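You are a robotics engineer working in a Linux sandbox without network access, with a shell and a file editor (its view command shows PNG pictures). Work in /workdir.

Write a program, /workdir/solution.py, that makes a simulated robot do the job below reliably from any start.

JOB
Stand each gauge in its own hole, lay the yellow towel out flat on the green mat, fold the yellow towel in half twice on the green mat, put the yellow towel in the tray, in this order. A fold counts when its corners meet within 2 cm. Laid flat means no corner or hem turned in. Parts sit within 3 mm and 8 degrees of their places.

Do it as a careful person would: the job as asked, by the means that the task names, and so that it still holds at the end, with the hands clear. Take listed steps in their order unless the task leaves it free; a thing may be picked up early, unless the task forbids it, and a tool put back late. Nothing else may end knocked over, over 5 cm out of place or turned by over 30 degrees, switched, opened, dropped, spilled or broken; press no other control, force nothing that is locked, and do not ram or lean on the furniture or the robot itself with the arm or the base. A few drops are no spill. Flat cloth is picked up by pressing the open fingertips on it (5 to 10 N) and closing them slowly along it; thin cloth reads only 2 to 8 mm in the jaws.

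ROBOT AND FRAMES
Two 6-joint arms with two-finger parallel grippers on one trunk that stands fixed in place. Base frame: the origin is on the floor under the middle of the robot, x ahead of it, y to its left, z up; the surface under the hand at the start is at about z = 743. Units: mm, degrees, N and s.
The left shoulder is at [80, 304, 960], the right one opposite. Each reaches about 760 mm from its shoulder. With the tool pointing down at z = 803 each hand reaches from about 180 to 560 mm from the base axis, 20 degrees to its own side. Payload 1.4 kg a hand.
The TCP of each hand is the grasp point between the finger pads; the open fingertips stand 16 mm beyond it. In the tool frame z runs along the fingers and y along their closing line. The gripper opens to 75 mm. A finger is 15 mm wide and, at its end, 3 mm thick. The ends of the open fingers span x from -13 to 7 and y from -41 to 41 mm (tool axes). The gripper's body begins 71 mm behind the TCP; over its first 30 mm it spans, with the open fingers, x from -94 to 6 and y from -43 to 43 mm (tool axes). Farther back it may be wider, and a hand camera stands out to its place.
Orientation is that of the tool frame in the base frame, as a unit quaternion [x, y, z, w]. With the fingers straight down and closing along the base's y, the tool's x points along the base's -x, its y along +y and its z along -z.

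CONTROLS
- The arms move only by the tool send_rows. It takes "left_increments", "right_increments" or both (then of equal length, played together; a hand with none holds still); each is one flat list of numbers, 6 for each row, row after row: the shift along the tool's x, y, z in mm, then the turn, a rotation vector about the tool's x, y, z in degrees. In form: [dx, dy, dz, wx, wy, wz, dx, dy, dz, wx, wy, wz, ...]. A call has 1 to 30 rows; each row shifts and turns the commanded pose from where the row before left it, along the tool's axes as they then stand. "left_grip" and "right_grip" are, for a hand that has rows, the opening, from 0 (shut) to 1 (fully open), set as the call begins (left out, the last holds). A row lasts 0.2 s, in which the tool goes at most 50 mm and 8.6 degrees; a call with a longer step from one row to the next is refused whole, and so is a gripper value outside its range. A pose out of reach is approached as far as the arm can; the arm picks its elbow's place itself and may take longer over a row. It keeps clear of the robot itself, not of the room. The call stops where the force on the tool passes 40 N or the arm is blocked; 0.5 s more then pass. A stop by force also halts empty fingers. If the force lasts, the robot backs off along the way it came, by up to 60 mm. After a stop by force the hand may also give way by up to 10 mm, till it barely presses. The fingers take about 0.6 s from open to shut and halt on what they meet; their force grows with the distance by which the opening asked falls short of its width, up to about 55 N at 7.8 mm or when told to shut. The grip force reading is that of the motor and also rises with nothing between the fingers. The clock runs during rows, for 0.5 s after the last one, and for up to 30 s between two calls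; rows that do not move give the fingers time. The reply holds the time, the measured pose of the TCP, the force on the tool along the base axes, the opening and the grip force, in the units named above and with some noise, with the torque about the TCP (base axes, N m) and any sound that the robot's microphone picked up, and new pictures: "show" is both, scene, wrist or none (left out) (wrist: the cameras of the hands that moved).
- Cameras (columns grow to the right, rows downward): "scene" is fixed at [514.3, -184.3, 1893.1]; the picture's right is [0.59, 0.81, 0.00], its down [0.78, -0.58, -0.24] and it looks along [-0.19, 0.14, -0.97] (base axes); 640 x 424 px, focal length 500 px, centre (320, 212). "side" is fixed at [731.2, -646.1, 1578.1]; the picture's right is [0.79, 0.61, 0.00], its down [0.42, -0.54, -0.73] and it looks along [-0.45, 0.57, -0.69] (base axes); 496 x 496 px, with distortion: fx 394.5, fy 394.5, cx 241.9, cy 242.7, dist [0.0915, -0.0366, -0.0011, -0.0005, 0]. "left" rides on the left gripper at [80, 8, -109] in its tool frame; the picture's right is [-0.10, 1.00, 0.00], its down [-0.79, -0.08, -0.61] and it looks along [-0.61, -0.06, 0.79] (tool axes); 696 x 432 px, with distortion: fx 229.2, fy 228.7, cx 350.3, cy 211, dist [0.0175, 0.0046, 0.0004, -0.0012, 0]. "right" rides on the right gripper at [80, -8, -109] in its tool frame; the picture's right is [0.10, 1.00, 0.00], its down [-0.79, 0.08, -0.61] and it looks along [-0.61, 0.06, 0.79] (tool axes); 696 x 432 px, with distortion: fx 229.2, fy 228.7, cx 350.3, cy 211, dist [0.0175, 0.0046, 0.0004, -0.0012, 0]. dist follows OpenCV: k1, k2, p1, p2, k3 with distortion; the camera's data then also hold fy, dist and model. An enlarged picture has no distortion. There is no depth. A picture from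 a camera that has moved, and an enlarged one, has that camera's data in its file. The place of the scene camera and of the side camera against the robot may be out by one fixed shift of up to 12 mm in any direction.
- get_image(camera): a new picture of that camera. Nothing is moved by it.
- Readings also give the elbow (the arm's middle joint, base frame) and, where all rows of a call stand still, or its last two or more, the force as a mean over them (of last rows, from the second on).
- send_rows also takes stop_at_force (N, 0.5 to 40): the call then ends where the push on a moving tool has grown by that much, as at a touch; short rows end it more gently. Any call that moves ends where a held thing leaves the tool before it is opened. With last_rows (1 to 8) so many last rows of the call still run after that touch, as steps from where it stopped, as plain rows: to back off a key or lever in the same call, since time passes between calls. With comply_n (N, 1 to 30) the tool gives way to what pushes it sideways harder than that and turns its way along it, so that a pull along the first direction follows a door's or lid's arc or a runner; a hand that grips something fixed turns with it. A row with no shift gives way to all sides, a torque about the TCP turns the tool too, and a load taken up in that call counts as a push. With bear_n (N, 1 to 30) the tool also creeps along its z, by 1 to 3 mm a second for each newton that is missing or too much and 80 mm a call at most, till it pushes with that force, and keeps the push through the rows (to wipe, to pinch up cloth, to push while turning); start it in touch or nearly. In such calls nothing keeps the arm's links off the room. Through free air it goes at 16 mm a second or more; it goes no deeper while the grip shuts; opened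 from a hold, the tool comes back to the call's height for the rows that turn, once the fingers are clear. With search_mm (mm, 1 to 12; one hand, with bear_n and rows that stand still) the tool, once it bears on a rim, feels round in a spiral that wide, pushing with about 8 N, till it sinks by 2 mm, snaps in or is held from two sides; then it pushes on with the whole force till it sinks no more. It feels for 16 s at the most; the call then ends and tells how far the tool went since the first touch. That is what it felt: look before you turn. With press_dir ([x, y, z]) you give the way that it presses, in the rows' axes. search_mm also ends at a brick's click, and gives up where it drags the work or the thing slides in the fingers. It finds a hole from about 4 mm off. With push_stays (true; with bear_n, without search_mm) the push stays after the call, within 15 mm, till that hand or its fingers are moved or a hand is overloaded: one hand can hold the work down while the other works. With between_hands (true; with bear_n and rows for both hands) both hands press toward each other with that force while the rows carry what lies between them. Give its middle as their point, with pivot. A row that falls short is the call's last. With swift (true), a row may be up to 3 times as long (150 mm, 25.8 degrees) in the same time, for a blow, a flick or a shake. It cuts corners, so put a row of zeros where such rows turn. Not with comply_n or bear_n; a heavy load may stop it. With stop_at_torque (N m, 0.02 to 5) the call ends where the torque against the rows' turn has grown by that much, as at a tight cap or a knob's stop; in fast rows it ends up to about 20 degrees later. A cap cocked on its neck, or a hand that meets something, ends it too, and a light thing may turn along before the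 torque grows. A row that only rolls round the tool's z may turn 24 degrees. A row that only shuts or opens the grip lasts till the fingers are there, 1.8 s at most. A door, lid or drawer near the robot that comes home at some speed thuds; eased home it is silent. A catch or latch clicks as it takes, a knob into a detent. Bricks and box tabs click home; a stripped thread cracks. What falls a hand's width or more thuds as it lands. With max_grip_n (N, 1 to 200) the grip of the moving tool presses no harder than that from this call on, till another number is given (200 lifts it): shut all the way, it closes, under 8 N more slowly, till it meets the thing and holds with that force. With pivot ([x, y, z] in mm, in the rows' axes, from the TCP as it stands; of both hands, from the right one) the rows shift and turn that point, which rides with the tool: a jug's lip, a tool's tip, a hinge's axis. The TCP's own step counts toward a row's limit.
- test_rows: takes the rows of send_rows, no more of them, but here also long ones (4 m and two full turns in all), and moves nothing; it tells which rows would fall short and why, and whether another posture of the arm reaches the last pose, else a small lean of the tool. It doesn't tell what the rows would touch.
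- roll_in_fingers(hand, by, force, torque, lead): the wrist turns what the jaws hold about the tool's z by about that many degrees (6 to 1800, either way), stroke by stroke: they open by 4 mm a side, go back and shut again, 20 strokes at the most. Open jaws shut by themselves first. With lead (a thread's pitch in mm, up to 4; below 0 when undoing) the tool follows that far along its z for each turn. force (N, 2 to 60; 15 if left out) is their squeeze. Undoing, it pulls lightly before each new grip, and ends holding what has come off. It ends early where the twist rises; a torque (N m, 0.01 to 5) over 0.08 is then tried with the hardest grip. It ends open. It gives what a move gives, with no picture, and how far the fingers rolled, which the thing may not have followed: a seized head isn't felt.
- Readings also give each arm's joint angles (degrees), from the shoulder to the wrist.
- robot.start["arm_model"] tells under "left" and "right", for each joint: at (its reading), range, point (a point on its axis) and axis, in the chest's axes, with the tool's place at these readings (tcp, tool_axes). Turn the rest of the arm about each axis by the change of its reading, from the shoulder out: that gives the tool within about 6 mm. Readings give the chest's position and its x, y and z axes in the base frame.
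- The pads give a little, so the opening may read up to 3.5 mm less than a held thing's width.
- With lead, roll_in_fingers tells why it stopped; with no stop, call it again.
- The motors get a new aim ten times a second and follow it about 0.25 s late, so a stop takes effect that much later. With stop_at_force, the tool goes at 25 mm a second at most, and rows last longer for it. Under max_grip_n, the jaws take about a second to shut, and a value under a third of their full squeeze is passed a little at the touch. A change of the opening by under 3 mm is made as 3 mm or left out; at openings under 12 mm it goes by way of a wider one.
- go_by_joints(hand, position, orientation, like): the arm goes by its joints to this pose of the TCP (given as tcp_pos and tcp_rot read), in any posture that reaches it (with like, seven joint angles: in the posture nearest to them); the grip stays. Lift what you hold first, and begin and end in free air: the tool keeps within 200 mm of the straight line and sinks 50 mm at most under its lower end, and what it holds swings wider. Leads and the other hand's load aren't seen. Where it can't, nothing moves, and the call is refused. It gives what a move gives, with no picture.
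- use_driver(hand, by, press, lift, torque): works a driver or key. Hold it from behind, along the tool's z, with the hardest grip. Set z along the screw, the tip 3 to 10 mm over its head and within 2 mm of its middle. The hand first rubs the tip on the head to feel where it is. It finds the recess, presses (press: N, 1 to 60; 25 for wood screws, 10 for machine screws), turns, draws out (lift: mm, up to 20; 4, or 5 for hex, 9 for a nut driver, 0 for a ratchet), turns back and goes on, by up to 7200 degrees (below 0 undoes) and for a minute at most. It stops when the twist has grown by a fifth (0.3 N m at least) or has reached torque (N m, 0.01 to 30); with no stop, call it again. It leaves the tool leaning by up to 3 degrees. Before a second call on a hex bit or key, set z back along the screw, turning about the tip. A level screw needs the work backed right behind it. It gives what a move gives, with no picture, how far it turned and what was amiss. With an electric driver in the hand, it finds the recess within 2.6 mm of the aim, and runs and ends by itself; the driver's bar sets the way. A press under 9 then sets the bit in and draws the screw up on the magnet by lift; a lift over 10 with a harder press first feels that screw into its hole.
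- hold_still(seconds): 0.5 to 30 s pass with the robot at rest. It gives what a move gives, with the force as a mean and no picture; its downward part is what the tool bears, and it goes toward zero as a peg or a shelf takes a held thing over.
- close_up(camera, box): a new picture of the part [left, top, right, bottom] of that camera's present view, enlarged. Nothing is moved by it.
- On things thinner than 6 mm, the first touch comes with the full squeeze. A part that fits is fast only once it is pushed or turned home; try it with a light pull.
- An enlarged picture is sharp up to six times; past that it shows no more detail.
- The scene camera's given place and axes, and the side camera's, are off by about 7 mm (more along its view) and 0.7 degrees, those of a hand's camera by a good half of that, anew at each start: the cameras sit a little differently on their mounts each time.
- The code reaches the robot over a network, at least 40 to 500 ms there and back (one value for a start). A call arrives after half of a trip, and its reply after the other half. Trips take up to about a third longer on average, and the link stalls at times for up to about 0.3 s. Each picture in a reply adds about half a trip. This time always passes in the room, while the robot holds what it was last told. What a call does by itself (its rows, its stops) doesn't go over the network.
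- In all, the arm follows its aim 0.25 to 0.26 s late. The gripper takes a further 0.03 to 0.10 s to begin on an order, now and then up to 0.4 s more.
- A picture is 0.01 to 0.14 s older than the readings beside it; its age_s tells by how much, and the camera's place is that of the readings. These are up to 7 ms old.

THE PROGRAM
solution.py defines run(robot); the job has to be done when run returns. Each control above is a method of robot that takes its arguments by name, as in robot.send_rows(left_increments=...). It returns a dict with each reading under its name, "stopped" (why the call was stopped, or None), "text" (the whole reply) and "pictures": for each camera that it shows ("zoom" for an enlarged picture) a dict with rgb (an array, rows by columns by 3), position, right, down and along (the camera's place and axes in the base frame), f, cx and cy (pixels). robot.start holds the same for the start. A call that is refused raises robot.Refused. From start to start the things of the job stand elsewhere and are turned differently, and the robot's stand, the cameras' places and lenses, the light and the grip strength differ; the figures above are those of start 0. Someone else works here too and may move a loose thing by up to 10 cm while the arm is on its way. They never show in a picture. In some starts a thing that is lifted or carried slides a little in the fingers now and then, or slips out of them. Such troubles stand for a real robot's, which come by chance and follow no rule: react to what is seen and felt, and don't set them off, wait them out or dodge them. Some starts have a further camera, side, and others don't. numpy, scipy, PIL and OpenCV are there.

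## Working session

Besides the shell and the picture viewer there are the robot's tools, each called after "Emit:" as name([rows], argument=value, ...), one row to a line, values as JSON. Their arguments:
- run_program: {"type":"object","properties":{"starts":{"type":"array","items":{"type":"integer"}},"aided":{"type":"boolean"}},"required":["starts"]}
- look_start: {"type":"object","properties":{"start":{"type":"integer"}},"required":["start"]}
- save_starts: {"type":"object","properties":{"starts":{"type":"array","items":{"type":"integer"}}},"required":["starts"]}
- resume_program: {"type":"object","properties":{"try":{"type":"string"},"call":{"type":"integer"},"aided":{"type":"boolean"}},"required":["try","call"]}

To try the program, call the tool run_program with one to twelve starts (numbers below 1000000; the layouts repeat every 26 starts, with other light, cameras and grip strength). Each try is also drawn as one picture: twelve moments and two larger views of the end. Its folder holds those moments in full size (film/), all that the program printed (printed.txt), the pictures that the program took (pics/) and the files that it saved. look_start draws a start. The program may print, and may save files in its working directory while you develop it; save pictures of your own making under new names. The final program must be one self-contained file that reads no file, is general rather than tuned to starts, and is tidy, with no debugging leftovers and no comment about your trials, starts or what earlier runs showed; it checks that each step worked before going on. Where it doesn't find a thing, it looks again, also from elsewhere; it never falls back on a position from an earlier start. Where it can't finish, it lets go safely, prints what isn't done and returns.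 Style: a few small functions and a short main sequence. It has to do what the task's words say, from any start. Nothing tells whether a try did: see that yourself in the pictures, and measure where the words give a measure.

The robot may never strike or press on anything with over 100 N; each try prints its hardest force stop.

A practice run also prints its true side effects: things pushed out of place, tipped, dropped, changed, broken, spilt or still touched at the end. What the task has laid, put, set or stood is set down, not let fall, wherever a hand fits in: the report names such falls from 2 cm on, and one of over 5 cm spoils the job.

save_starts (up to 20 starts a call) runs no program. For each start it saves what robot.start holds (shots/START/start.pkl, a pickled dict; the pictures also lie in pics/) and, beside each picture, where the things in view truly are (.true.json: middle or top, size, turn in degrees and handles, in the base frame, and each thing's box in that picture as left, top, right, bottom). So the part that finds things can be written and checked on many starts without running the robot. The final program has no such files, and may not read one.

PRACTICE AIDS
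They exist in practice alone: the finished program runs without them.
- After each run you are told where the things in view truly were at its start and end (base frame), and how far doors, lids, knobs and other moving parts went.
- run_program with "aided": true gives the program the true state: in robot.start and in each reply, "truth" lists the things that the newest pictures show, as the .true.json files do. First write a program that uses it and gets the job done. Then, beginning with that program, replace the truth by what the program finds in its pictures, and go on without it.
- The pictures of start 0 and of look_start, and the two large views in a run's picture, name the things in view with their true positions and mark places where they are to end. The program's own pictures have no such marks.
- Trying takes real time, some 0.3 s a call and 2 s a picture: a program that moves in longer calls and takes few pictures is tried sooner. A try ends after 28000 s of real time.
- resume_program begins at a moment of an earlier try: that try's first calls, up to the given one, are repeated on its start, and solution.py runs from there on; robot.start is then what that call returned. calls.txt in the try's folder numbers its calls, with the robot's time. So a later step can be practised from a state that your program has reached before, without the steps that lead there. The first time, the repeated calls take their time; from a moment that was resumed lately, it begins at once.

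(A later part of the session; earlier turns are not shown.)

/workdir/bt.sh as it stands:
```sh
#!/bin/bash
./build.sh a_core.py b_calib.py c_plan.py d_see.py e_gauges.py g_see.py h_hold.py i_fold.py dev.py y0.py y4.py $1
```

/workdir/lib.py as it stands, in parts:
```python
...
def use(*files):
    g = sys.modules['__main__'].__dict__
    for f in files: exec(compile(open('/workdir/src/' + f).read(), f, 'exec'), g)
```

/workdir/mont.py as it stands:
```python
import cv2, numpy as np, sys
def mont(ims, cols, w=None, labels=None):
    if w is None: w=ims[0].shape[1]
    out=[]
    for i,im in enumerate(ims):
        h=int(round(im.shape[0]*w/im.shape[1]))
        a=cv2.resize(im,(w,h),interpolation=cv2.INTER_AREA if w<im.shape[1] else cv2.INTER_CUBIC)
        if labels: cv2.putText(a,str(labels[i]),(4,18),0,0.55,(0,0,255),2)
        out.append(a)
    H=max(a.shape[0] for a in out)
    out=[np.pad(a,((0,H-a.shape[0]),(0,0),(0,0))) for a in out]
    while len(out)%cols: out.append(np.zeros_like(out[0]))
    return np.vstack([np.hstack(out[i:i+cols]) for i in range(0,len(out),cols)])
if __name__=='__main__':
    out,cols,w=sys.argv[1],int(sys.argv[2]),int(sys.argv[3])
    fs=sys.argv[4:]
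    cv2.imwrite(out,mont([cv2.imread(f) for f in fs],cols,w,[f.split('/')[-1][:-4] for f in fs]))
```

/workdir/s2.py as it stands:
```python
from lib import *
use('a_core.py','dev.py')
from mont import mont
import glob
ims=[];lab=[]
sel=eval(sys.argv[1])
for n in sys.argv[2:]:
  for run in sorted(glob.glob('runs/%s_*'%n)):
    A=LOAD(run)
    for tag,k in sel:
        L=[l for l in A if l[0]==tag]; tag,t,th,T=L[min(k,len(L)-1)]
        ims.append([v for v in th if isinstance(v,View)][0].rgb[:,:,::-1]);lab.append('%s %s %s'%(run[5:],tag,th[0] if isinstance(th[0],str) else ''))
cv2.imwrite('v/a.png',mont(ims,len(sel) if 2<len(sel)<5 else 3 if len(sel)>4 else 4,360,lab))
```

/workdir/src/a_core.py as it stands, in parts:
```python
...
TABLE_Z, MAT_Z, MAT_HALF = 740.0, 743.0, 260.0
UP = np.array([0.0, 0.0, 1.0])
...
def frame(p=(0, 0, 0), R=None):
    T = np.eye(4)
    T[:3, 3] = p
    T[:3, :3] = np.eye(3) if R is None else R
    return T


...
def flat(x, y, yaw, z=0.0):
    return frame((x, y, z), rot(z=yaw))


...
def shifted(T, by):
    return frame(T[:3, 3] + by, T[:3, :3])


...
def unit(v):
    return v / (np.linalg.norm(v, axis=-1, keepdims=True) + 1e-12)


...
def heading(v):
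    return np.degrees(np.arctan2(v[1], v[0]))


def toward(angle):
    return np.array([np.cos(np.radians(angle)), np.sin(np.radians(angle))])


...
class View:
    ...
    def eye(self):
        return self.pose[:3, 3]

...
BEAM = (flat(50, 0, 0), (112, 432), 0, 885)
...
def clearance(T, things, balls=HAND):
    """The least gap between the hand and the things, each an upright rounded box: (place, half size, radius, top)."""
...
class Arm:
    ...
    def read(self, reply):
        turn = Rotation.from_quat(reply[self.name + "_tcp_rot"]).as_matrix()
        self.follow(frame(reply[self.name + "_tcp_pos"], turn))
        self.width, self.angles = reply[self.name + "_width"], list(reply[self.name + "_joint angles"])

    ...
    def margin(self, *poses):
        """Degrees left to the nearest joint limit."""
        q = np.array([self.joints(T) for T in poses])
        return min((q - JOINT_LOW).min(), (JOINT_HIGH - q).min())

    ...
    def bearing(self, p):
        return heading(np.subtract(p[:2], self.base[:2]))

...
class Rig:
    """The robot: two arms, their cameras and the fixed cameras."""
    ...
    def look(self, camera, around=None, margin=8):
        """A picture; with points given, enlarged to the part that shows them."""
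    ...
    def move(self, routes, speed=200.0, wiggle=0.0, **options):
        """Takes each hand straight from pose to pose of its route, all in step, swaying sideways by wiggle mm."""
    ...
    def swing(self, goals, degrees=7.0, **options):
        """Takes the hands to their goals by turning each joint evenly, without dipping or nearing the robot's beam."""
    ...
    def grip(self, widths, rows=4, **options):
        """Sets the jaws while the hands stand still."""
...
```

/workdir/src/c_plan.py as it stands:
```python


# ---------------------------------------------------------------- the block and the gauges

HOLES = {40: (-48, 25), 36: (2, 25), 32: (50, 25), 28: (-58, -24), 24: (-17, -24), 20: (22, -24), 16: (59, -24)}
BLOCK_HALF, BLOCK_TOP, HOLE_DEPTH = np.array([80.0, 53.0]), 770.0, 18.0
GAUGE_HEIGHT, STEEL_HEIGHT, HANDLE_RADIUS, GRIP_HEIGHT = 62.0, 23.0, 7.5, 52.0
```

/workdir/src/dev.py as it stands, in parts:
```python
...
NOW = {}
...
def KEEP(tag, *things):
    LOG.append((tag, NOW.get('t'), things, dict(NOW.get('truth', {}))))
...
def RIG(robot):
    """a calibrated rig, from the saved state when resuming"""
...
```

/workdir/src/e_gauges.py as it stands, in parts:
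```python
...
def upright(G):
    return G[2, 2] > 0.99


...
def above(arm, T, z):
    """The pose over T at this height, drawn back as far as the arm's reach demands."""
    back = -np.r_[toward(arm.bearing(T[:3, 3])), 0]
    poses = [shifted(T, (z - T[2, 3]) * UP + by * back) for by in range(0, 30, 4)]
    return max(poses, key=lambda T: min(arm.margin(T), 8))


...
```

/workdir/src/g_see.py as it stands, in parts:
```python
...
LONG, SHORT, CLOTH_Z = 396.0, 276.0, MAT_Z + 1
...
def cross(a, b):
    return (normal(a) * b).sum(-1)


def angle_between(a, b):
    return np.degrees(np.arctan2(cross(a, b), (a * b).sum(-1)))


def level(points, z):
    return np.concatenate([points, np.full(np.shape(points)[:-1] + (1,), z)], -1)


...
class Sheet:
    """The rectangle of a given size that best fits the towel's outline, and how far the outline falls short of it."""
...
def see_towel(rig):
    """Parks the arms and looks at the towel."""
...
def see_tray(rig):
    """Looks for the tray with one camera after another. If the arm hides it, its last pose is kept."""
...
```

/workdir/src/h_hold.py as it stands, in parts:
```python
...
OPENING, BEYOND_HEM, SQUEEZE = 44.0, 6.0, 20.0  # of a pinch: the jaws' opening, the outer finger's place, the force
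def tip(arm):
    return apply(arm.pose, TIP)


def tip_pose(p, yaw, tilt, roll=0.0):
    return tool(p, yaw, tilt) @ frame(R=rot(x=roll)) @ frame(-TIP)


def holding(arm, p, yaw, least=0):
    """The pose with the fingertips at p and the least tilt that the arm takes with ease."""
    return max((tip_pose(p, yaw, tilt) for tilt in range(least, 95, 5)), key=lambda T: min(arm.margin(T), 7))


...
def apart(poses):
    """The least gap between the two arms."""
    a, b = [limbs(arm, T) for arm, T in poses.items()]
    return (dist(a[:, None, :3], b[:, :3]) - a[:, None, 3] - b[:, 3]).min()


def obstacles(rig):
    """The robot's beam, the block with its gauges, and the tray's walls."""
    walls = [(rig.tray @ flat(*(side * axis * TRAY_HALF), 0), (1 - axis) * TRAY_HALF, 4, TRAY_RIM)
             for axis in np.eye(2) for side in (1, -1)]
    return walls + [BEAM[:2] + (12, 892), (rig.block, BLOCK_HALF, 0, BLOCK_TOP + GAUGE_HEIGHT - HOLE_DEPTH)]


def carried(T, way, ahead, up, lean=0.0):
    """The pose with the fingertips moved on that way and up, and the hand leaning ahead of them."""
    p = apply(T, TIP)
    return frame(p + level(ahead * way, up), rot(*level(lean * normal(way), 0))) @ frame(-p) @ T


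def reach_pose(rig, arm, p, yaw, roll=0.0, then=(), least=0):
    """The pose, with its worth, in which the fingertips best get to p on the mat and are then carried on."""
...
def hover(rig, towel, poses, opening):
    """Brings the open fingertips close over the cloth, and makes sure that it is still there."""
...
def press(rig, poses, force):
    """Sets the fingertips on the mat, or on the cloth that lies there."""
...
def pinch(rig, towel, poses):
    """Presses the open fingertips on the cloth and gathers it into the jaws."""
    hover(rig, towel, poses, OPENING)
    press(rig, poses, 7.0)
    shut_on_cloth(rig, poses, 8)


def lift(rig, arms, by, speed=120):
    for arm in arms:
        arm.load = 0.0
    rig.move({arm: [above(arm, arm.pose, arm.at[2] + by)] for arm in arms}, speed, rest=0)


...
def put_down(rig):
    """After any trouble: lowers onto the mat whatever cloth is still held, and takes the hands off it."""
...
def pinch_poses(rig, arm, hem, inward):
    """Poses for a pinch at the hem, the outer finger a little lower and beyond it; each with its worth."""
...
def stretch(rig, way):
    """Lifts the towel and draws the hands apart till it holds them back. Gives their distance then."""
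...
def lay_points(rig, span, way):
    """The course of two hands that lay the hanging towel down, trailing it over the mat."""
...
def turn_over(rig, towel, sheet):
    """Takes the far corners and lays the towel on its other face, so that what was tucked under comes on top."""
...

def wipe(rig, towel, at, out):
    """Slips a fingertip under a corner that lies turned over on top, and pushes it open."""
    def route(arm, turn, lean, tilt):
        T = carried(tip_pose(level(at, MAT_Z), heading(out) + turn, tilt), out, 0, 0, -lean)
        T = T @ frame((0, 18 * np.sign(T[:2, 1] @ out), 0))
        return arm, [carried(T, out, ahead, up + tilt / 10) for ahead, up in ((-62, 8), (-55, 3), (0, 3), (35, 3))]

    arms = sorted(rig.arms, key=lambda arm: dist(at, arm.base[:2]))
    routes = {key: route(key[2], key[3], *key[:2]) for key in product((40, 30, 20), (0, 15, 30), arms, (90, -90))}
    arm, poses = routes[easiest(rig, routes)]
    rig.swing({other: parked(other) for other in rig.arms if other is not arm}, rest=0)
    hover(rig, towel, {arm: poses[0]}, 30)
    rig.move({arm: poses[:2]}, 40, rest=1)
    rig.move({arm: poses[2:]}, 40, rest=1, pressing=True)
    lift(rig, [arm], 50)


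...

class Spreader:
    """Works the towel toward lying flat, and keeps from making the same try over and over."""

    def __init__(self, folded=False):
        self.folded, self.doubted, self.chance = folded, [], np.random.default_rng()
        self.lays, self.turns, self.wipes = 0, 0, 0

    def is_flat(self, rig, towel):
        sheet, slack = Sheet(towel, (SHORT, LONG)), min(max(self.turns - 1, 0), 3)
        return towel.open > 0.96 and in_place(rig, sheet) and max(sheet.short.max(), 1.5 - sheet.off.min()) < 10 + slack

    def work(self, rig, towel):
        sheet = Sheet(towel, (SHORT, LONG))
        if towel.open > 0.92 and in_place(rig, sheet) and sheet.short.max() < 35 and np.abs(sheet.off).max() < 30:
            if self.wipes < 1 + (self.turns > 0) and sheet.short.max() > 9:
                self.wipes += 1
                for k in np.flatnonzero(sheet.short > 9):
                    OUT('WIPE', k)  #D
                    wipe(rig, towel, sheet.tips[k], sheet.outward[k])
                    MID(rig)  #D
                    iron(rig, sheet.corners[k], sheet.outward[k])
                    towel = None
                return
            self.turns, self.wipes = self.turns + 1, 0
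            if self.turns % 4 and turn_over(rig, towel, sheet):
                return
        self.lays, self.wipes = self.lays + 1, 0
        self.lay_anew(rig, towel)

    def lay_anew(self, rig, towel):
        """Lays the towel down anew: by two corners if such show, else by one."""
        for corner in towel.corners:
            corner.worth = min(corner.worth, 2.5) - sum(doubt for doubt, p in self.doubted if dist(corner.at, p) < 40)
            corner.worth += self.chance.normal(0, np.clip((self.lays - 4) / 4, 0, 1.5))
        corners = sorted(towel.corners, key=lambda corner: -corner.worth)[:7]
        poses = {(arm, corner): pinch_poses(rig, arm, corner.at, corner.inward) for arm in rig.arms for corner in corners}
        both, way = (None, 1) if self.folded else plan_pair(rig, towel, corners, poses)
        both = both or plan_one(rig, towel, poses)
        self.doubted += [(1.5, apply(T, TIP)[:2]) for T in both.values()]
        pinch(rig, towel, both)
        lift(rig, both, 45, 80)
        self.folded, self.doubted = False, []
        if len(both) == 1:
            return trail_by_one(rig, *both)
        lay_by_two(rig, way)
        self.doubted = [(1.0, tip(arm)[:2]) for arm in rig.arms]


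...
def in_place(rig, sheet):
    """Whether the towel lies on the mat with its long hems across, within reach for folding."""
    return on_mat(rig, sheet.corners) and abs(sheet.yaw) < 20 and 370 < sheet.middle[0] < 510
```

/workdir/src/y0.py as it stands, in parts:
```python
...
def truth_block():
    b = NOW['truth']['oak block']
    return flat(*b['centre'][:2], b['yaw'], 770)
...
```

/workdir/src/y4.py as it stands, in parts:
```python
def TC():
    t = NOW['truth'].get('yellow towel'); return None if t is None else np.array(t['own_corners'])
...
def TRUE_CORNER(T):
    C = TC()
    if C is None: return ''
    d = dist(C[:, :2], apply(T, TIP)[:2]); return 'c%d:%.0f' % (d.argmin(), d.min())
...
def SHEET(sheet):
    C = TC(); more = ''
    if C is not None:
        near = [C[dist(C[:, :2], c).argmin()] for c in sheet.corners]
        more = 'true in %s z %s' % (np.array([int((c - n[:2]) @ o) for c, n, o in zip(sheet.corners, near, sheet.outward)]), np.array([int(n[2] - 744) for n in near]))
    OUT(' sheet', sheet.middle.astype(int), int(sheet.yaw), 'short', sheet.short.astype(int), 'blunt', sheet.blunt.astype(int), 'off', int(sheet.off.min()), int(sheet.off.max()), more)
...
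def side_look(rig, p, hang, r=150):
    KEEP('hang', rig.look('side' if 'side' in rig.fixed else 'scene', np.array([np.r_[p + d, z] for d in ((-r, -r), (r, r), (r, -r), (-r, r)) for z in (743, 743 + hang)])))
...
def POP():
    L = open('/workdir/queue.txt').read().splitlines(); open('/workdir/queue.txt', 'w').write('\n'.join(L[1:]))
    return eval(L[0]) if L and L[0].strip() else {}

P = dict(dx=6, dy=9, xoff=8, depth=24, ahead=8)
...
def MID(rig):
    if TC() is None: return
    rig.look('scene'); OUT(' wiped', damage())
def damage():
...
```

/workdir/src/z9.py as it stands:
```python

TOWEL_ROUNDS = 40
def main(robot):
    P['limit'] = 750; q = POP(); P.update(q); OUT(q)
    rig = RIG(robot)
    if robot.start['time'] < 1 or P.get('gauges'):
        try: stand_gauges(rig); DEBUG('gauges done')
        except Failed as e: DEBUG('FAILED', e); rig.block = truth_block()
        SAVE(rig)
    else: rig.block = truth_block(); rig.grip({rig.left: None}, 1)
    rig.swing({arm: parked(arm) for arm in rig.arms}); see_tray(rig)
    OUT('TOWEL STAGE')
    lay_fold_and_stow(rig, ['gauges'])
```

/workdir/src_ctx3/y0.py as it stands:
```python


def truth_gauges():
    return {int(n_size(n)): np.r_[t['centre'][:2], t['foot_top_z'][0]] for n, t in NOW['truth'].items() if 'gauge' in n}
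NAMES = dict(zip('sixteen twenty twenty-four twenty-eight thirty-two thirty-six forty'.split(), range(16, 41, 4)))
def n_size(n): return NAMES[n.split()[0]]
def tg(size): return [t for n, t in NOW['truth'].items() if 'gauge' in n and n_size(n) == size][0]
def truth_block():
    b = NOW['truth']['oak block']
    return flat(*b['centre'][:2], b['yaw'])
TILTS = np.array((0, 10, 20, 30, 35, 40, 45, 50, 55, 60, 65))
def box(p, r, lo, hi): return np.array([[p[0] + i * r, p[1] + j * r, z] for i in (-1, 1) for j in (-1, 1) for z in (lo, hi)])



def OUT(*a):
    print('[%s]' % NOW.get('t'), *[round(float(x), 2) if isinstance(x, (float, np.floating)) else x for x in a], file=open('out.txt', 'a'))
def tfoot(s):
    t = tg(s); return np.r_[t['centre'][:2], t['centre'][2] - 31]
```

View /workdir/v/a.png

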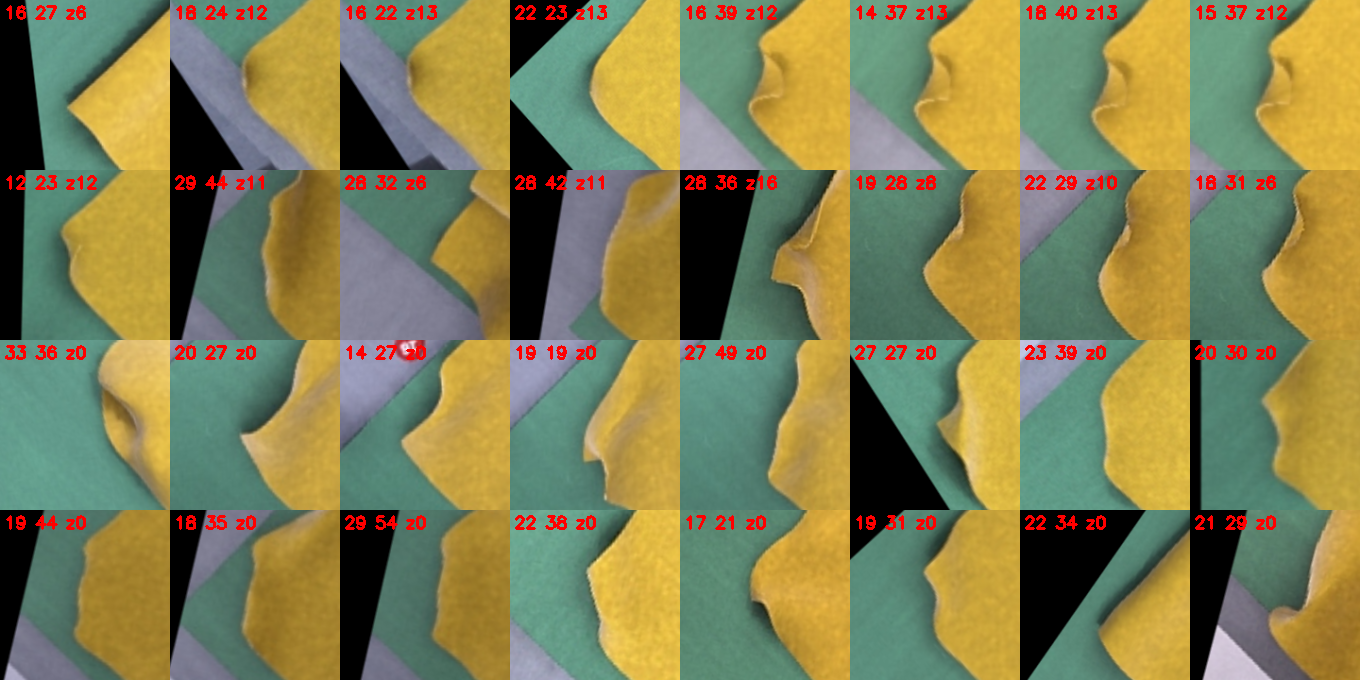

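```bash
cd /workdir; python3 - <<'E'
s=open('src/h_hold.py').read()
a=s.index('def wipe('); b=s.index('class Spreader:')
s=s[:a]+'''def plan_wipe(rig, arm, other, sheet, k):
    """The poses in which a lower fingertip passes out over a corner like a chisel, and that of the hand which holds
    the towel down behind it."""
    def option(turn, lean, tilt, yaw):
        way = toward(heading(out) + turn * np.sign(cross(out, arm.side * sheet.axes[1])))
        T = carried(tip_pose(level(at, MAT_Z), heading(way) + yaw, tilt), way, 0, 0, -lean)
        T = T @ frame((0, 18 * np.sign(T[:2, 1] @ way), 0))
        poses = [carried(T, way, ahead, up + tilt / 10) for ahead, up in ((-55, 8), (-48, 3), (0, 3), (42, 3))]
        p = at - 290 * way
        hold = holding(other, level(p, MAT_Z), other.bearing(p))
        ease = min(arm.margin(*poses), 5, apart({arm: shifted(poses[0], 60 * UP), other: hold}) / 3)
        return min(ease, *(clearance(T, things) / 2 for T in poses)) - turn / 15 + lean / 8 - tilt / 20, poses, hold

    out, things = sheet.outward[k], obstacles(rig)
    at = sheet.corners[k] - (sheet.short[k] + 7) * out
    return max((option(*key) for key in product((0, 15, 30, 45), (40, 30, 20), (0, 15, 30), (90, -90))), key=first)[1:]


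def open_corner(rig, towel, sheet, k):
    """Pushes open a corner that lies turned over on top. Its crease would keep it standing up, so it is then bent
    the other way between the jaws."""
    (arm, other), out = rig.arms if k > 1 else rig.arms[::-1], sheet.outward[k]
    wipe, hold = plan_wipe(rig, arm, other, sheet, k)
    p = sheet.corners[k] - (6 + OPENING / 2) * out
    _, bend = max([reach_pose(rig, arm, p, heading(out) + yaw, then=[(out, -25, 0)]) for yaw in (90, -90)], key=first)
    OUT('WIPE', k, arm.margin(*wipe), arm.margin(bend), other.margin(hold), np.degrees(np.arccos(-bend[2, 2])))  #D
    hover(rig, towel, {arm: wipe[0], other: hold}, 30)
    press(rig, {other: hold}, 7.0)
    rig.move({arm: wipe[:2]}, 40, rest=1)
    rig.move({arm: wipe[2:]}, 40, rest=1, pressing=True)
    rig.move({arm: [shifted(wipe[-1], 40 * UP)]}, 80, rest=0)
    MID(rig)  #D
    hover(rig, None, {arm: carried(bend, out, -25, 0)}, OPENING)
    rig.move({arm: [carried(bend, out, ahead, 6) for ahead in (-25, 0)]}, 40, rest=0)
    press(rig, {arm: bend}, 7.0)
    rig.grip({arm: 26}, 3)
    rig.grip({arm: OPENING + 4}, 3)
    lift(rig, rig.arms, 70)


'''+s[b:]
s=s.replace("self.lays, self.turns, self.wipes = 0, 0, 0","self.lays, self.turns, self.curable = 0, 0, 0.0")
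a=s.index('    def work('); b=s.index('    def lay_anew')
s=s[:a]+'''    def work(self, rig, towel):
        """A towel that is nearly flat is turned over, and then its corners are opened for as long as that helps."""
        sheet = Sheet(towel, (SHORT, LONG))
        worst, curable, self.curable = sheet.short.max(), self.curable, 0.0
        if towel.open > 0.92 and abs(sheet.yaw) < 20 and worst < 35 and np.abs(sheet.off).max() < 30:
            if 9 < worst < curable and in_place(rig, sheet):
                for k in np.flatnonzero(sheet.short > 9):
                    open_corner(rig, towel, sheet, k)
                    towel = None
                self.curable = worst - 4
                return
            self.turns += 1
            if self.turns % 4 and turn_over(rig, towel, sheet):
                self.curable = np.inf
                return
        self.lays += 1
        self.lay_anew(rig, towel)

'''+s[b:]
open('src/h_hold.py','w').write(s)
E
cat > k3.py <<'E'
from lib import *
use('a_core.py','b_calib.py','c_plan.py','d_see.py','e_gauges.py','g_see.py','h_hold.py','i_fold.py','dev.py')
def OUT(*a): pass
class R: start=pickle.load(open('shots/0/start.pkl','rb'))
rig=Rig(R)
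class S: pass
for m,c in (((455,0),(425,0)),((555,-150),(450,-130)),((555,50),(450,30)),((455,-100),(420,-80))):
    rig.mat=np.r_[m,0]; rig.tray=flat(m[0]-85,m[1]-385,0); rig.block=flat(550,m[1]+320,0)
    s=S(); s.axes=np.eye(2); signs=np.array([(-1,-1),(1,-1),(1,1),(-1,1)]); s.corners=c+signs*(138,198); s.outward=unit(signs*1.0); s.short=np.full(4,18.)
    for k in range(4):
        arm,other=rig.arms if k>1 else rig.arms[::-1]
        t=time.time(); w,h=plan_wipe(rig,arm,other,s,k); out=s.outward[k]
        p=s.corners[k]-28*out
        wb,bend=max([reach_pose(rig, arm, p, heading(out) + yaw, then=[(out, -25, 0)]) for yaw in (90, -90)], key=first)
        way=unit(w[-1][:2,3]-w[0][:2,3])
        print(m,k,'turn',int(angle_between(out,way)),'lean',int(np.degrees(np.arcsin(w[0][:2,2]@way))),'tilt',int(np.degrees(np.arcsin(cross(way,w[0][:2,2])))),'marg',int(arm.margin(*w)),int(other.margin(h)),'apart',int(apart({arm:w[0],other:h})),int(apart({arm:above(arm,w[0],w[0][2,3]+85),other:above(other,h,h[2,3]+85)})),'clear',int(min(clearance(T,obstacles(rig)) for T in w)),'bend',int(wb),int(arm.margin(bend)),int(np.degrees(np.arccos(-bend[2,2]))),round(time.time()-t,1))
E
python3 k3.py
```

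```text
(455, 0) 0 turn 0 lean 19 tilt 0 marg 27 22 apart 23 23 clear 33 bend 6 41 0 0.2
(455, 0) 1 turn -30 lean 25 tilt 29 marg 52 24 apart 25 25 clear 48 bend 5 26 10 0.2
(455, 0) 2 turn 30 lean 25 tilt -29 marg 52 24 apart 25 25 clear 15 bend 5 26 10 0.2
(455, 0) 3 turn 0 lean 19 tilt 0 marg 27 22 apart 23 23 clear 42 bend 6 16 0 0.2
(555, -150) 0 turn 0 lean 39 tilt 0 marg 6 16 apart 32 37 clear 71 bend 6 44 0 0.2
(555, -150) 1 turn 0 lean 19 tilt 14 marg 40 20 apart 0 0 clear 63 bend 5 20 10 0.2
(555, -150) 2 turn 0 lean 25 tilt -29 marg 46 49 apart 0 0 clear -8 bend -10 5 19 0.2
(555, -150) 3 turn 0 lean 19 tilt 0 marg 7 10 apart 13 37 clear 54 bend 6 31 0 0.2
(555, 50) 0 turn 0 lean 19 tilt 0 marg 21 17 apart 20 28 clear 41 bend 6 49 0 0.2
(555, 50) 1 turn -15 lean 25 tilt 29 marg 59 35 apart 11 11 clear 12 bend 4 18 14 0.2
(555, 50) 2 turn 30 lean 25 tilt -29 marg 54 14 apart 26 28 clear 31 bend 5 13 10 0.2
(555, 50) 3 turn 0 lean 19 tilt 0 marg 26 11 apart 32 36 clear 67 bend 6 8 0 0.2
(455, -100) 0 turn 0 lean 29 tilt 0 marg 21 24 apart 22 25 clear 55 bend 6 36 0 0.2
(455, -100) 1 turn -30 lean 19 tilt 0 marg 8 14 apart 17 23 clear 67 bend 6 14 0 0.2
(455, -100) 2 turn 14 lean 33 tilt -29 marg 46 45 apart 0 0 clear 5 bend 4 26 14 0.2
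(455, -100) 3 turn 0 lean 19 tilt 0 marg 20 19 apart 17 27 clear 37 bend 6 29 0 0.2
```

```bash
cd /workdir; python3 - <<'E'
s=open('src/h_hold.py').read()
a=s.index('        p = at - 290 * way'); b=s.index('    out, things = sheet.outward[k]')
s=s[:a]+'''        hold = holds[turn]
        ease = min(arm.margin(*poses) - 2, apart({arm: poses[0], other: hold}) - 12, *(clearance(T, things) - 5 for T in poses))
        return min(ease, 5) - turn / 20 + lean / 5 - tilt / 20, poses, hold

'''+s[b:]
s=s.replace('''        way = toward(heading(out) + turn * np.sign(cross(out, arm.side * sheet.axes[1])))
''','''        way = ways[turn]
''')
s=s.replace('''    return max((option(*key) for key in product((0, 15, 30, 45), (40''','''    ways = {turn: toward(heading(out) + turn * np.sign(cross(out, arm.side * sheet.axes[1]))) for turn in (0, 15, 30, 45)}
    holds = {turn: reach_pose(rig, other, p, other.bearing(p), least=30)[1] for turn in ways for p in [at - 305 * ways[turn]]}
    return max((option(*key) for key in product(ways, (40''')
open('src/h_hold.py','w').write(s)
E
python3 k3.py
```

```text
(455, 0) 0 turn 30 lean 39 tilt 0 marg 7 38 apart 40 45 clear 27 bend 6 41 0 0.1
(455, 0) 1 turn 0 lean 39 tilt 0 marg 32 39 apart 65 63 clear 84 bend 5 26 10 0.1
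(455, 0) 2 turn 0 lean 39 tilt 0 marg 32 39 apart 65 63 clear 36 bend 5 26 10 0.1
(455, 0) 3 turn -30 lean 39 tilt 0 marg 7 38 apart 40 45 clear 44 bend 6 16 0 0.1
(555, -150) 0 turn 0 lean 39 tilt 0 marg 6 15 apart 40 47 clear 71 bend 6 44 0 0.1
(555, -150) 1 turn 0 lean 39 tilt 0 marg 42 67 apart 42 36 clear 67 bend 5 20 10 0.1
(555, -150) 2 turn 0 lean 38 tilt -14 marg 18 26 apart 59 59 clear 10 bend -10 5 19 0.1
(555, -150) 3 turn 0 lean 19 tilt 0 marg 7 64 apart 30 51 clear 54 bend 6 31 0 0.1
(555, 50) 0 turn 15 lean 29 tilt 0 marg 7 63 apart 45 54 clear 25 bend 6 49 0 0.1
(555, 50) 1 turn 0 lean 38 tilt 14 marg 46 39 apart 57 57 clear 27 bend 4 18 14 0.1
(555, 50) 2 turn 0 lean 39 tilt 0 marg 27 50 apart 57 55 clear 56 bend 5 13 10 0.1
(555, 50) 3 turn -30 lean 39 tilt 0 marg 8 48 apart 44 47 clear 69 bend 6 8 0 0.1
(455, -100) 0 turn 0 lean 39 tilt 0 marg 8 36 apart 27 30 clear 58 bend 6 36 0 0.1
(455, -100) 1 turn 0 lean 39 tilt 0 marg 48 55 apart 56 52 clear 98 bend 6 14 0 0.1
(455, -100) 2 turn 0 lean 38 tilt -14 marg 47 25 apart 61 61 clear 11 bend 4 26 14 0.1
(455, -100) 3 turn -30 lean 29 tilt 0 marg 7 29 apart 57 66 clear 33 bend 6 29 0 0.1
```

```bash
cd /workdir; ./bt.sh z9.py; echo "dict(once=1, limit=200)" > queue.txt
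```

```text
(no output)
```

Emit:
resume_program(try="114_start20", call=84, aided=true)

```text
start 20: the program ran to its end; ended at 420 s after 106 calls; force stops 0; side effects: none; picture: runs/123_start20/film.png
truly, at the start (base frame, mm): oak block middle [712.0, 334.0, 755.0], turned 16.0 degrees; sixteen millimetre gauge middle [353.0, 384.0, 771.0], turned 157.0 degrees; twenty millimetre gauge middle [357.0, 318.0, 771.0], turned 133.0 degrees; twenty-four millimetre gauge middle [567.0, 433.0, 771.0], turned -64.0 degrees; twenty-eight millimetre gauge middle [503.0, 395.0, 771.0], turned -7.0 degrees; thirty-two millimetre gauge middle [360.0, 442.0, 771.0], turned -31.0 degrees; thirty-six millimetre gauge middle [410.0, 261.0, 771.0], turned 115.0 degrees; forty millimetre gauge middle [487.0, 273.0, 771.0], turned -135.0 degrees; yellow towel middle [409.0, -160.0, 763.0], its own corners [[421.0, -202.0, 744.0], [522.0, -185.0, 744.0], [536.0, -138.0, 744.0], [307.0, -67.0, 744.0]], 29% lying open; green mat top [555.0, -50.0, 743.0], turned -90.0 degrees; tray top [470.0, -435.0, 744.0], turned -90.0 degrees
truly, at the end (base frame, mm): oak block middle [712.0, 334.0, 755.0], turned 16.0 degrees; sixteen millimetre gauge middle [353.0, 384.0, 771.0], turned 157.0 degrees; twenty millimetre gauge middle [357.0, 318.0, 771.0], turned 133.0 degrees; twenty-four millimetre gauge middle [567.0, 433.0, 771.0], turned -64.0 degrees; twenty-eight millimetre gauge middle [503.0, 395.0, 771.0], turned -7.0 degrees; thirty-two millimetre gauge middle [360.0, 442.0, 771.0], turned -31.0 degrees; thirty-six millimetre gauge middle [410.0, 261.0, 771.0], turned 115.0 degrees; forty millimetre gauge middle [487.0, 273.0, 771.0],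 turned -135.0 degrees; yellow towel middle [434.0, -3.0, 744.0], its own corners [[545.0, 210.0, 744.0], [364.0, 127.0, 762.0], [320.0, -214.0, 744.0], [586.0, -170.0, 744.0]], 96% lying open; green mat top [555.0, -50.0, 743.0], turned -90.0 degrees; tray top [470.0, -435.0, 744.0], turned -90.0 degrees; tray middle [470.0, -435.0, 755.0], turned -90.0 degrees
real 519 cpu 5
```

```bash
cd /workdir; grep -v -e '] tray' -e 'TOWEL ' runs/123_start20/out.txt | sed 's/, /,/g; s/  */ /g' | cut -c1-170
```

```text
[None] {'once': 1,'limit': 200}
[8 187s] sheet [444 -18] 0 short [ 6 13 6 19] blunt [ 3 15 4 8] off -15 2 true in [ 5 15 9 44] z [2 0 6 0]
[8 187s] TURN ['c0:13','c3:15']
[16 206s] shut [43.7,44.0] [1.9,2.4]
[20 214s] LAY 352.82 249.0 -1 -16.14
[23 227s] laid [array([343.3,152.8,755.2]),array([ 346.3,-186.1, 756.2])] [1.9,2.2]
[29 238s] PAIR 5.37 ['c0:33','c3:8'] -1 corners [('c2:7',1.5),('c0:42',0.8),('c1:29',-4.2),('c3:20',-6.5)]
[37 256s] shut [43.7,44.0] [2.7,1.9]
[40 263s] LAY 333.77 249.0 -1 -6.61
[43 274s] laid [array([340. ,158.7,754. ]),array([ 340.6,-173.8, 754.1])] [2.7,1.9]
[48 281s] PAIR 5.14 ['c0:34','c3:6'] -1 corners [('c2:6',1.6),('c0:41',-0.7),('c3:19',-3.4),('c1:29',-4.4)]
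[56 298s] shut [43.7,43.7] [3.0,2.2]
[59 305s] LAY 337.66 249.0 -1 -8.55
[61 315s] laid [array([339.5,158.6,755.5]),array([ 339.8,-176.8, 754.4])] [2.7,1.9]
[66 322s] PAIR 4.85 ['c1:22','c2:14'] 1 corners [('c2:6',1.6),('c0:42',-1.4),('c1:29',-4.4),('c3:19',-5.6),('c3:18',-6.1)]
[74 342s] shut [43.7,44.0] [1.9,1.9]
[78 351s] LAY 368.59 249.0 1 -24.02
[80 359s] laid [array([561.2,155. ,757. ]),array([ 560.1,-203.1, 754.2])] [1.9,1.9]
[85 369s] sheet [451 -20] -4 short [15 4 9 3] blunt [11 6 7 0] off -10 2 true in [18 5 15 1] z [11 3 19 1]
[85 369s] TURN ['c1:11','c2:15']
[93 388s] shut [43.7,43.7] [1.9,1.9]
[97 396s] LAY 357.97 249.0 -1 -18.71
[100 408s] laid [array([345. ,152.1,756.1]),array([ 344.9,-193.9, 755.6])] [1.9,1.9]
[106 420s] sheet [435 -1] 6 short [ 0 12 3 50] blunt [2 8 2 2] off -40 2 true in [ -1 15 3 102] z [ 0 0 0 18]
```

```bash
cd /workdir; grep -e TURN -e pinch -e LAY runs/119_start20/out.txt | cut -c1-150; grep 'TOWEL ' runs/123_start20/out.txt | cut -c1-170; python3 s2.py "[('towel',0),('towel',1),('towel',2),('towel',3),('towel',4),('towel',5)]" 123
```

```text
[6 184s] TURN ['c0:13', 'c3:14'] [np.float64(-47.06487308544056), np.float64(44.725340885575235)]
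[14 204s]  pinch left 1.9 [-1.8  1.9] [-1.5 -5.5  0.8] tilt 25
[14 204s]  pinch right 2.2 [4.7 1.3] [-1.6  7.4 -0.4] tilt 10
[18 212s]  LAY 349.09 249.0 -1 -14.27
[5 184s] TOWEL STAGE
[8 187s] TOWEL 0.99 0.99 [[580, 170, 750], [337, 146, 744], [306, -209, 746], [570, -206, 744]] [244, 356, 264, 376]
[29 238s] TOWEL 0.82 0.83 [[382, 175, 746], [537, 157, 766], [562, -208, 744], [342, -183, 773]] [157, 366, 223, 361]
[48 281s] TOWEL 0.82 0.82 [[361, 182, 746], [511, 178, 766], [558, -190, 744], [337, -193, 759]] [151, 371, 221, 375]
[66 322s] TOWEL 0.79 0.8 [[360, 184, 746], [508, 178, 766], [553, -190, 744], [318, -167, 771]] [149, 371, 237, 354]
[85 369s] TOWEL 0.98 0.98 [[331, 187, 745], [595, 154, 763], [573, -222, 747], [314, -195, 755]] [266, 376, 260, 382]
[106 420s] TOWEL 0.96 0.96 [[545, 210, 744], [364, 127, 762], [320, -214, 744], [586, -170, 744]] [199, 344, 269, 382]
```

View /workdir/v/a.png

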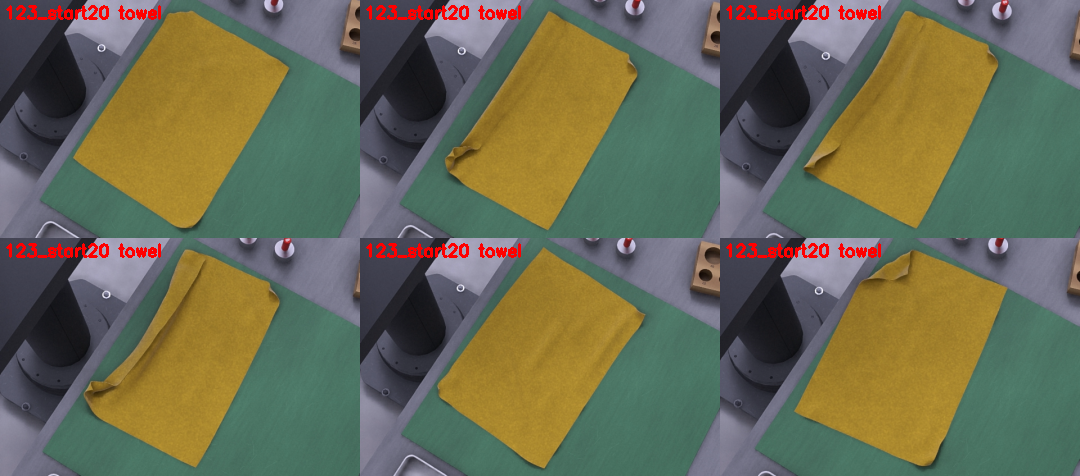

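```bash
cd /workdir; cat > src/z32.py <<'E'

RNG = np.random.default_rng()
def flip_poses(rig, point, lean):
    x, y, z, span, turn = point
    out = {}
    for arm in rig.arms:
        way = unit(np.array([-1.0, arm.side]))
        opts = [carried(tip_pose((x, y + arm.side * span / 2, z), -turn * arm.side, tilt), way, 0, 0, lean) for tilt in range(0, 95, 5)]
        out[arm] = max(opts, key=lambda T: min(arm.margin(T), 7))
    return out

def turn_over(rig, towel, sheet):
    global BEYOND_HEM
    beyond, rel = RNG.choice([6, 13]), RNG.choice(['sweep', 'lean', 'air'])
    poses = {}
    for arm, k in ((rig.left, 2), (rig.right, 1)):
        options = [option for option in pinch_poses(rig, arm, sheet.tips[k] + (beyond - 6) * sheet.outward[k], -sheet.outward[k]) if option[2] == arm.side]
        if not options:
            return False
        poses[arm] = max(options, key=first)[1]
    OUT('TURN', int(beyond), str(rel), [TRUE_CORNER(T) for T in poses.values()], damage())
    pinch(rig, towel, poses)
    lift(rig, poses, 45, 80)
    points = lay_points(rig, stretch(rig, 1), -1)
    points = [p[:4] + (min(45 + 10.5 * k, 135),) for k, p in enumerate(points)]
    if rel == 'air': points = points[:-1] + [(points[-1][0] + 5,) + points[-1][1:2] + (MAT_Z + 45,) + points[-1][3:]]; points = [p[:2] + (max(p[2], MAT_Z + 45),) + p[3:] for p in points]
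    leans = np.linspace(0, 1, 11) ** 2 * (35 if rel == 'lean' else 0)
    route = [flip_poses(rig, p, l) for p, l in zip(points, leans)]
    rig.swing(route[0], degrees=6, pressing=True)
    rig.move({arm: [r[arm] for r in route[1:]] for arm in rig.arms}, 130, pressing=True)
    rig.look('scene'); OUT(' laid', [tip(a).astype(int).tolist() for a in rig.arms], [a.width for a in rig.arms], TC().astype(int).tolist(), [int(a.margin(route[-1][a])) for a in rig.arms], [int(clearance(route[-1][a], [BEAM])) for a in rig.arms])
    side_look(rig, np.array([points[-1][0] + 30, points[-1][1]]), 40, 190)
    rig.grip(dict.fromkeys(rig.arms, 22), 1)
    rig.move({arm: [carried(route[-1][arm], unit(np.array([-1.0, arm.side])), 45, up) for up in (0, 60)] for arm in rig.arms}, 80, rest=0)
    NOW['flipped'] = (int(beyond), str(rel))
    return True

def oblique(rig, sheet):
    rig.swing({arm: arm.upright((sheet.middle[0] - 60, sheet.middle[1] + arm.side * 260, 900), -70 * arm.side) for arm in rig.arms}, grips=dict.fromkeys(rig.arms, 75))
    for arm, ks in ((rig.left, (0, 1)), (rig.right, (2, 3))):
        pts = np.vstack([level(sheet.corners[k] + d, z) for k in ks for d in ((-30, -40), (30, 40), (-30, 40), (30, -40)) for z in (744, 775)])
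        KEEP('oblique', arm.name, rig.look(arm.name, pts), sheet.corners, sheet.short, sheet.axes)

TOWEL_ROUNDS = 40
def main(robot):
    q = POP(); P.update(q); OUT(q)
    rig = RIG(robot); rig.block = truth_block(); rig.tray = None
    see_tray(rig)
    spreader = Spreader()
    for _ in range(TOWEL_ROUNDS):
        try:
            towel = see_towel(rig); sheet = Sheet(towel, (SHORT, LONG))
            if NOW.get('flipped'): OUT('FLIPPED', NOW.pop('flipped'), towel.open, damage(), sheet.short.astype(int), int(sheet.off.min()))
            if towel.open > 0.9: SHEET(sheet)
            if towel.open > 0.96 and abs(sheet.yaw) < 20 and sheet.short.max() < 22: oblique(rig, sheet)
            if NOW['reply']['time'] > 720: break
            if spreader.is_flat(rig, towel):
                OUT('FLAT', damage()); spreader.curable = 0
            spreader.turns = 0
            spreader.work(rig, towel)
        except Failed as trouble:
            OUT('TROUBLE', str(trouble)[:80])
            put_down(rig)
E
./bt.sh z32.py; : > queue.txt; cat > k4.py <<'E'
from lib import *
use('a_core.py','b_calib.py','c_plan.py','d_see.py','e_gauges.py','g_see.py','h_hold.py','i_fold.py','dev.py','z32.py')
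def OUT(*a): pass
class R: start=pickle.load(open('shots/0/start.pkl','rb'))
rig=Rig(R)
for m in ((455,0),(555,-150),(555,50),(455,-100)):
    rig.mat=np.r_[m,0]; rig.tray=flat(m[0]-85,m[1]-385,0); rig.block=flat(550,m[1]+320,0)
    pts=lay_points(rig,352,-1); pts=[p[:4] + (min(45 + 10.5 * k, 135),) for k, p in enumerate(pts)]
    for lean in (0,35):
        r=[flip_poses(rig,p,l) for p,l in zip(pts,np.linspace(0,1,11)**2*lean)]
        e={arm: carried(r[-1][arm], unit(np.array([-1.0, arm.side])), 45, 60) for arm in rig.arms}
        print(m,lean,np.array(pts[-1]),[[int(a.margin(x[a])) for x in r[-4:]+[e]] for a in rig.arms],[[int(clearance(x[a],obstacles(rig))) for x in (r[-1],e)] for a in rig.arms],[int(np.degrees(np.arccos(-r[-1][a][2,2]))) for a in rig.arms])
    print([int(arm.margin(arm.upright((380, pts[-1][1] + arm.side * 260, 900), -70 * arm.side))) for arm in rig.arms])
E
python3 k4.py
```

```text
(455, 0) 0 [312.   0. 757. 352. 135.] [[25, 17, 13, 16, 14], [25, 16, 13, 16, 14]] [[42, 20], [42, 20]] [0, 0]
(455, 0) 35 [312.   0. 757. 352. 135.] [[23, 14, 10, 3, -4], [23, 14, 10, 3, -4]] [[9, -18], [9, -18]] [36, 36]
[25, 25]
(555, -150) 0 [ 337. -116.  757.  352.  135.] [[27, 29, 26, 29, 29], [5, -4, -10, -9, -16]] [[67, 42], [67, 42]] [0, 0]
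(555, -150) 35 [ 337. -116.  757.  352.  135.] [[36, 29, 26, 21, 14], [0, -11, -20, -24, -40]] [[12, -4], [12, -4]] [34, 34]
[21, 26]
(555, 50) 0 [337.  13. 757. 352. 135.] [[21, 12, 8, 11, 8], [25, 16, 13, 15, 14]] [[67, 42], [50, 42]] [0, 0]
(555, 50) 35 [337.  13. 757. 352. 135.] [[19, 9, 5, 3, 0], [23, 14, 10, 7, 3]] [[12, -4], [23, 0]] [34, 35]
[26, 25]
(455, -100) 0 [312. -66. 757. 352. 135.] [[33, 26, 23, 26, 26], [15, 5, 1, 3, -1]] [[42, 20], [42, 20]] [0, 0]
(455, -100) 35 [312. -66. 757. 352. 135.] [[33, 25, 20, 8, 3], [11, 0, -6, -6, -20]] [[-10, -29], [-10, -29]] [34, 34]
[24, 26]
```

```bash
cd /workdir; python3 - <<'E'
s=open('src/z32.py').read()
s=s.replace("points = [p[:4] + (min(45 + 10.5 * k, 135),) for k, p in enumerate(points)]","points = [(p[0] + 360 - points[-1][0],) + p[1:4] + (min(45 + 10 * k, 120),) for k, p in enumerate(points)]")
s=s.replace("(35 if rel","(30 if rel")
s=s.replace("45, up) for up in (0, 60)]","40, up, back) for up, back in ((0, 0), (60, -leans[-1] / 2))]")
open('src/z32.py','w').write(s)
s=open('k4.py').read()
s=s.replace("pts=[p[:4] + (min(45 + 10.5 * k, 135),) for k, p in enumerate(pts)]","pts=[(p[0] + 360 - pts[-1][0],) + p[1:4] + (min(45 + 10 * k, 120),) for k, p in enumerate(pts)]").replace("(0,35)","(0,30)").replace("45, 60)","40, 60,-lean/2)").replace("r[-4:]","r[:1]+r[-3:]")
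open('k4.py','w').write(s)
E
python3 k4.py; ./bt.sh z32.py; python3 -c "import solution"
```

```text
(455, 0) 0 [360.   0. 757. 352. 120.] [[19, 22, 24, 26, 24], [19, 22, 24, 26, 24]] [[80, 76], [89, 76]] [0, 0]
(455, 0) 30 [360.   0. 757. 352. 120.] [[19, 19, 21, 16, 22], [19, 19, 21, 16, 22]] [[56, 56], [56, 56]] [29, 29]
[25, 25]
(555, -150) 0 [ 360. -116.  757.  352.  120.] [[8, 33, 38, 41, 39], [8, 4, 5, 5, 0]] [[76, 76], [100, 76]] [0, 0]
(555, -150) 30 [ 360. -116.  757.  352.  120.] [[8, 35, 38, 33, 41], [8, -1, -2, -4, -6]] [[56, 56], [56, 56]] [29, 29]
[21, 26]
(555, 50) 0 [360.  13. 757. 352. 120.] [[19, 20, 22, 24, 22], [19, 24, 26, 28, 27]] [[97, 76], [52, 55]] [0, 0]
(555, 50) 30 [360.  13. 757. 352. 120.] [[19, 17, 19, 15, 19], [19, 22, 23, 18, 24]] [[56, 56], [40, 52]] [29, 29]
[26, 25]
(455, -100) 0 [360. -66. 757. 352. 120.] [[16, 30, 33, 35, 35], [16, 12, 13, 15, 11]] [[76, 76], [100, 76]] [0, 0]
(455, -100) 30 [360. -66. 757. 352. 120.] [[16, 29, 32, 24, 34], [16, 8, 8, 8, 6]] [[56, 56], [56, 56]] [29, 29]
[24, 26]
```

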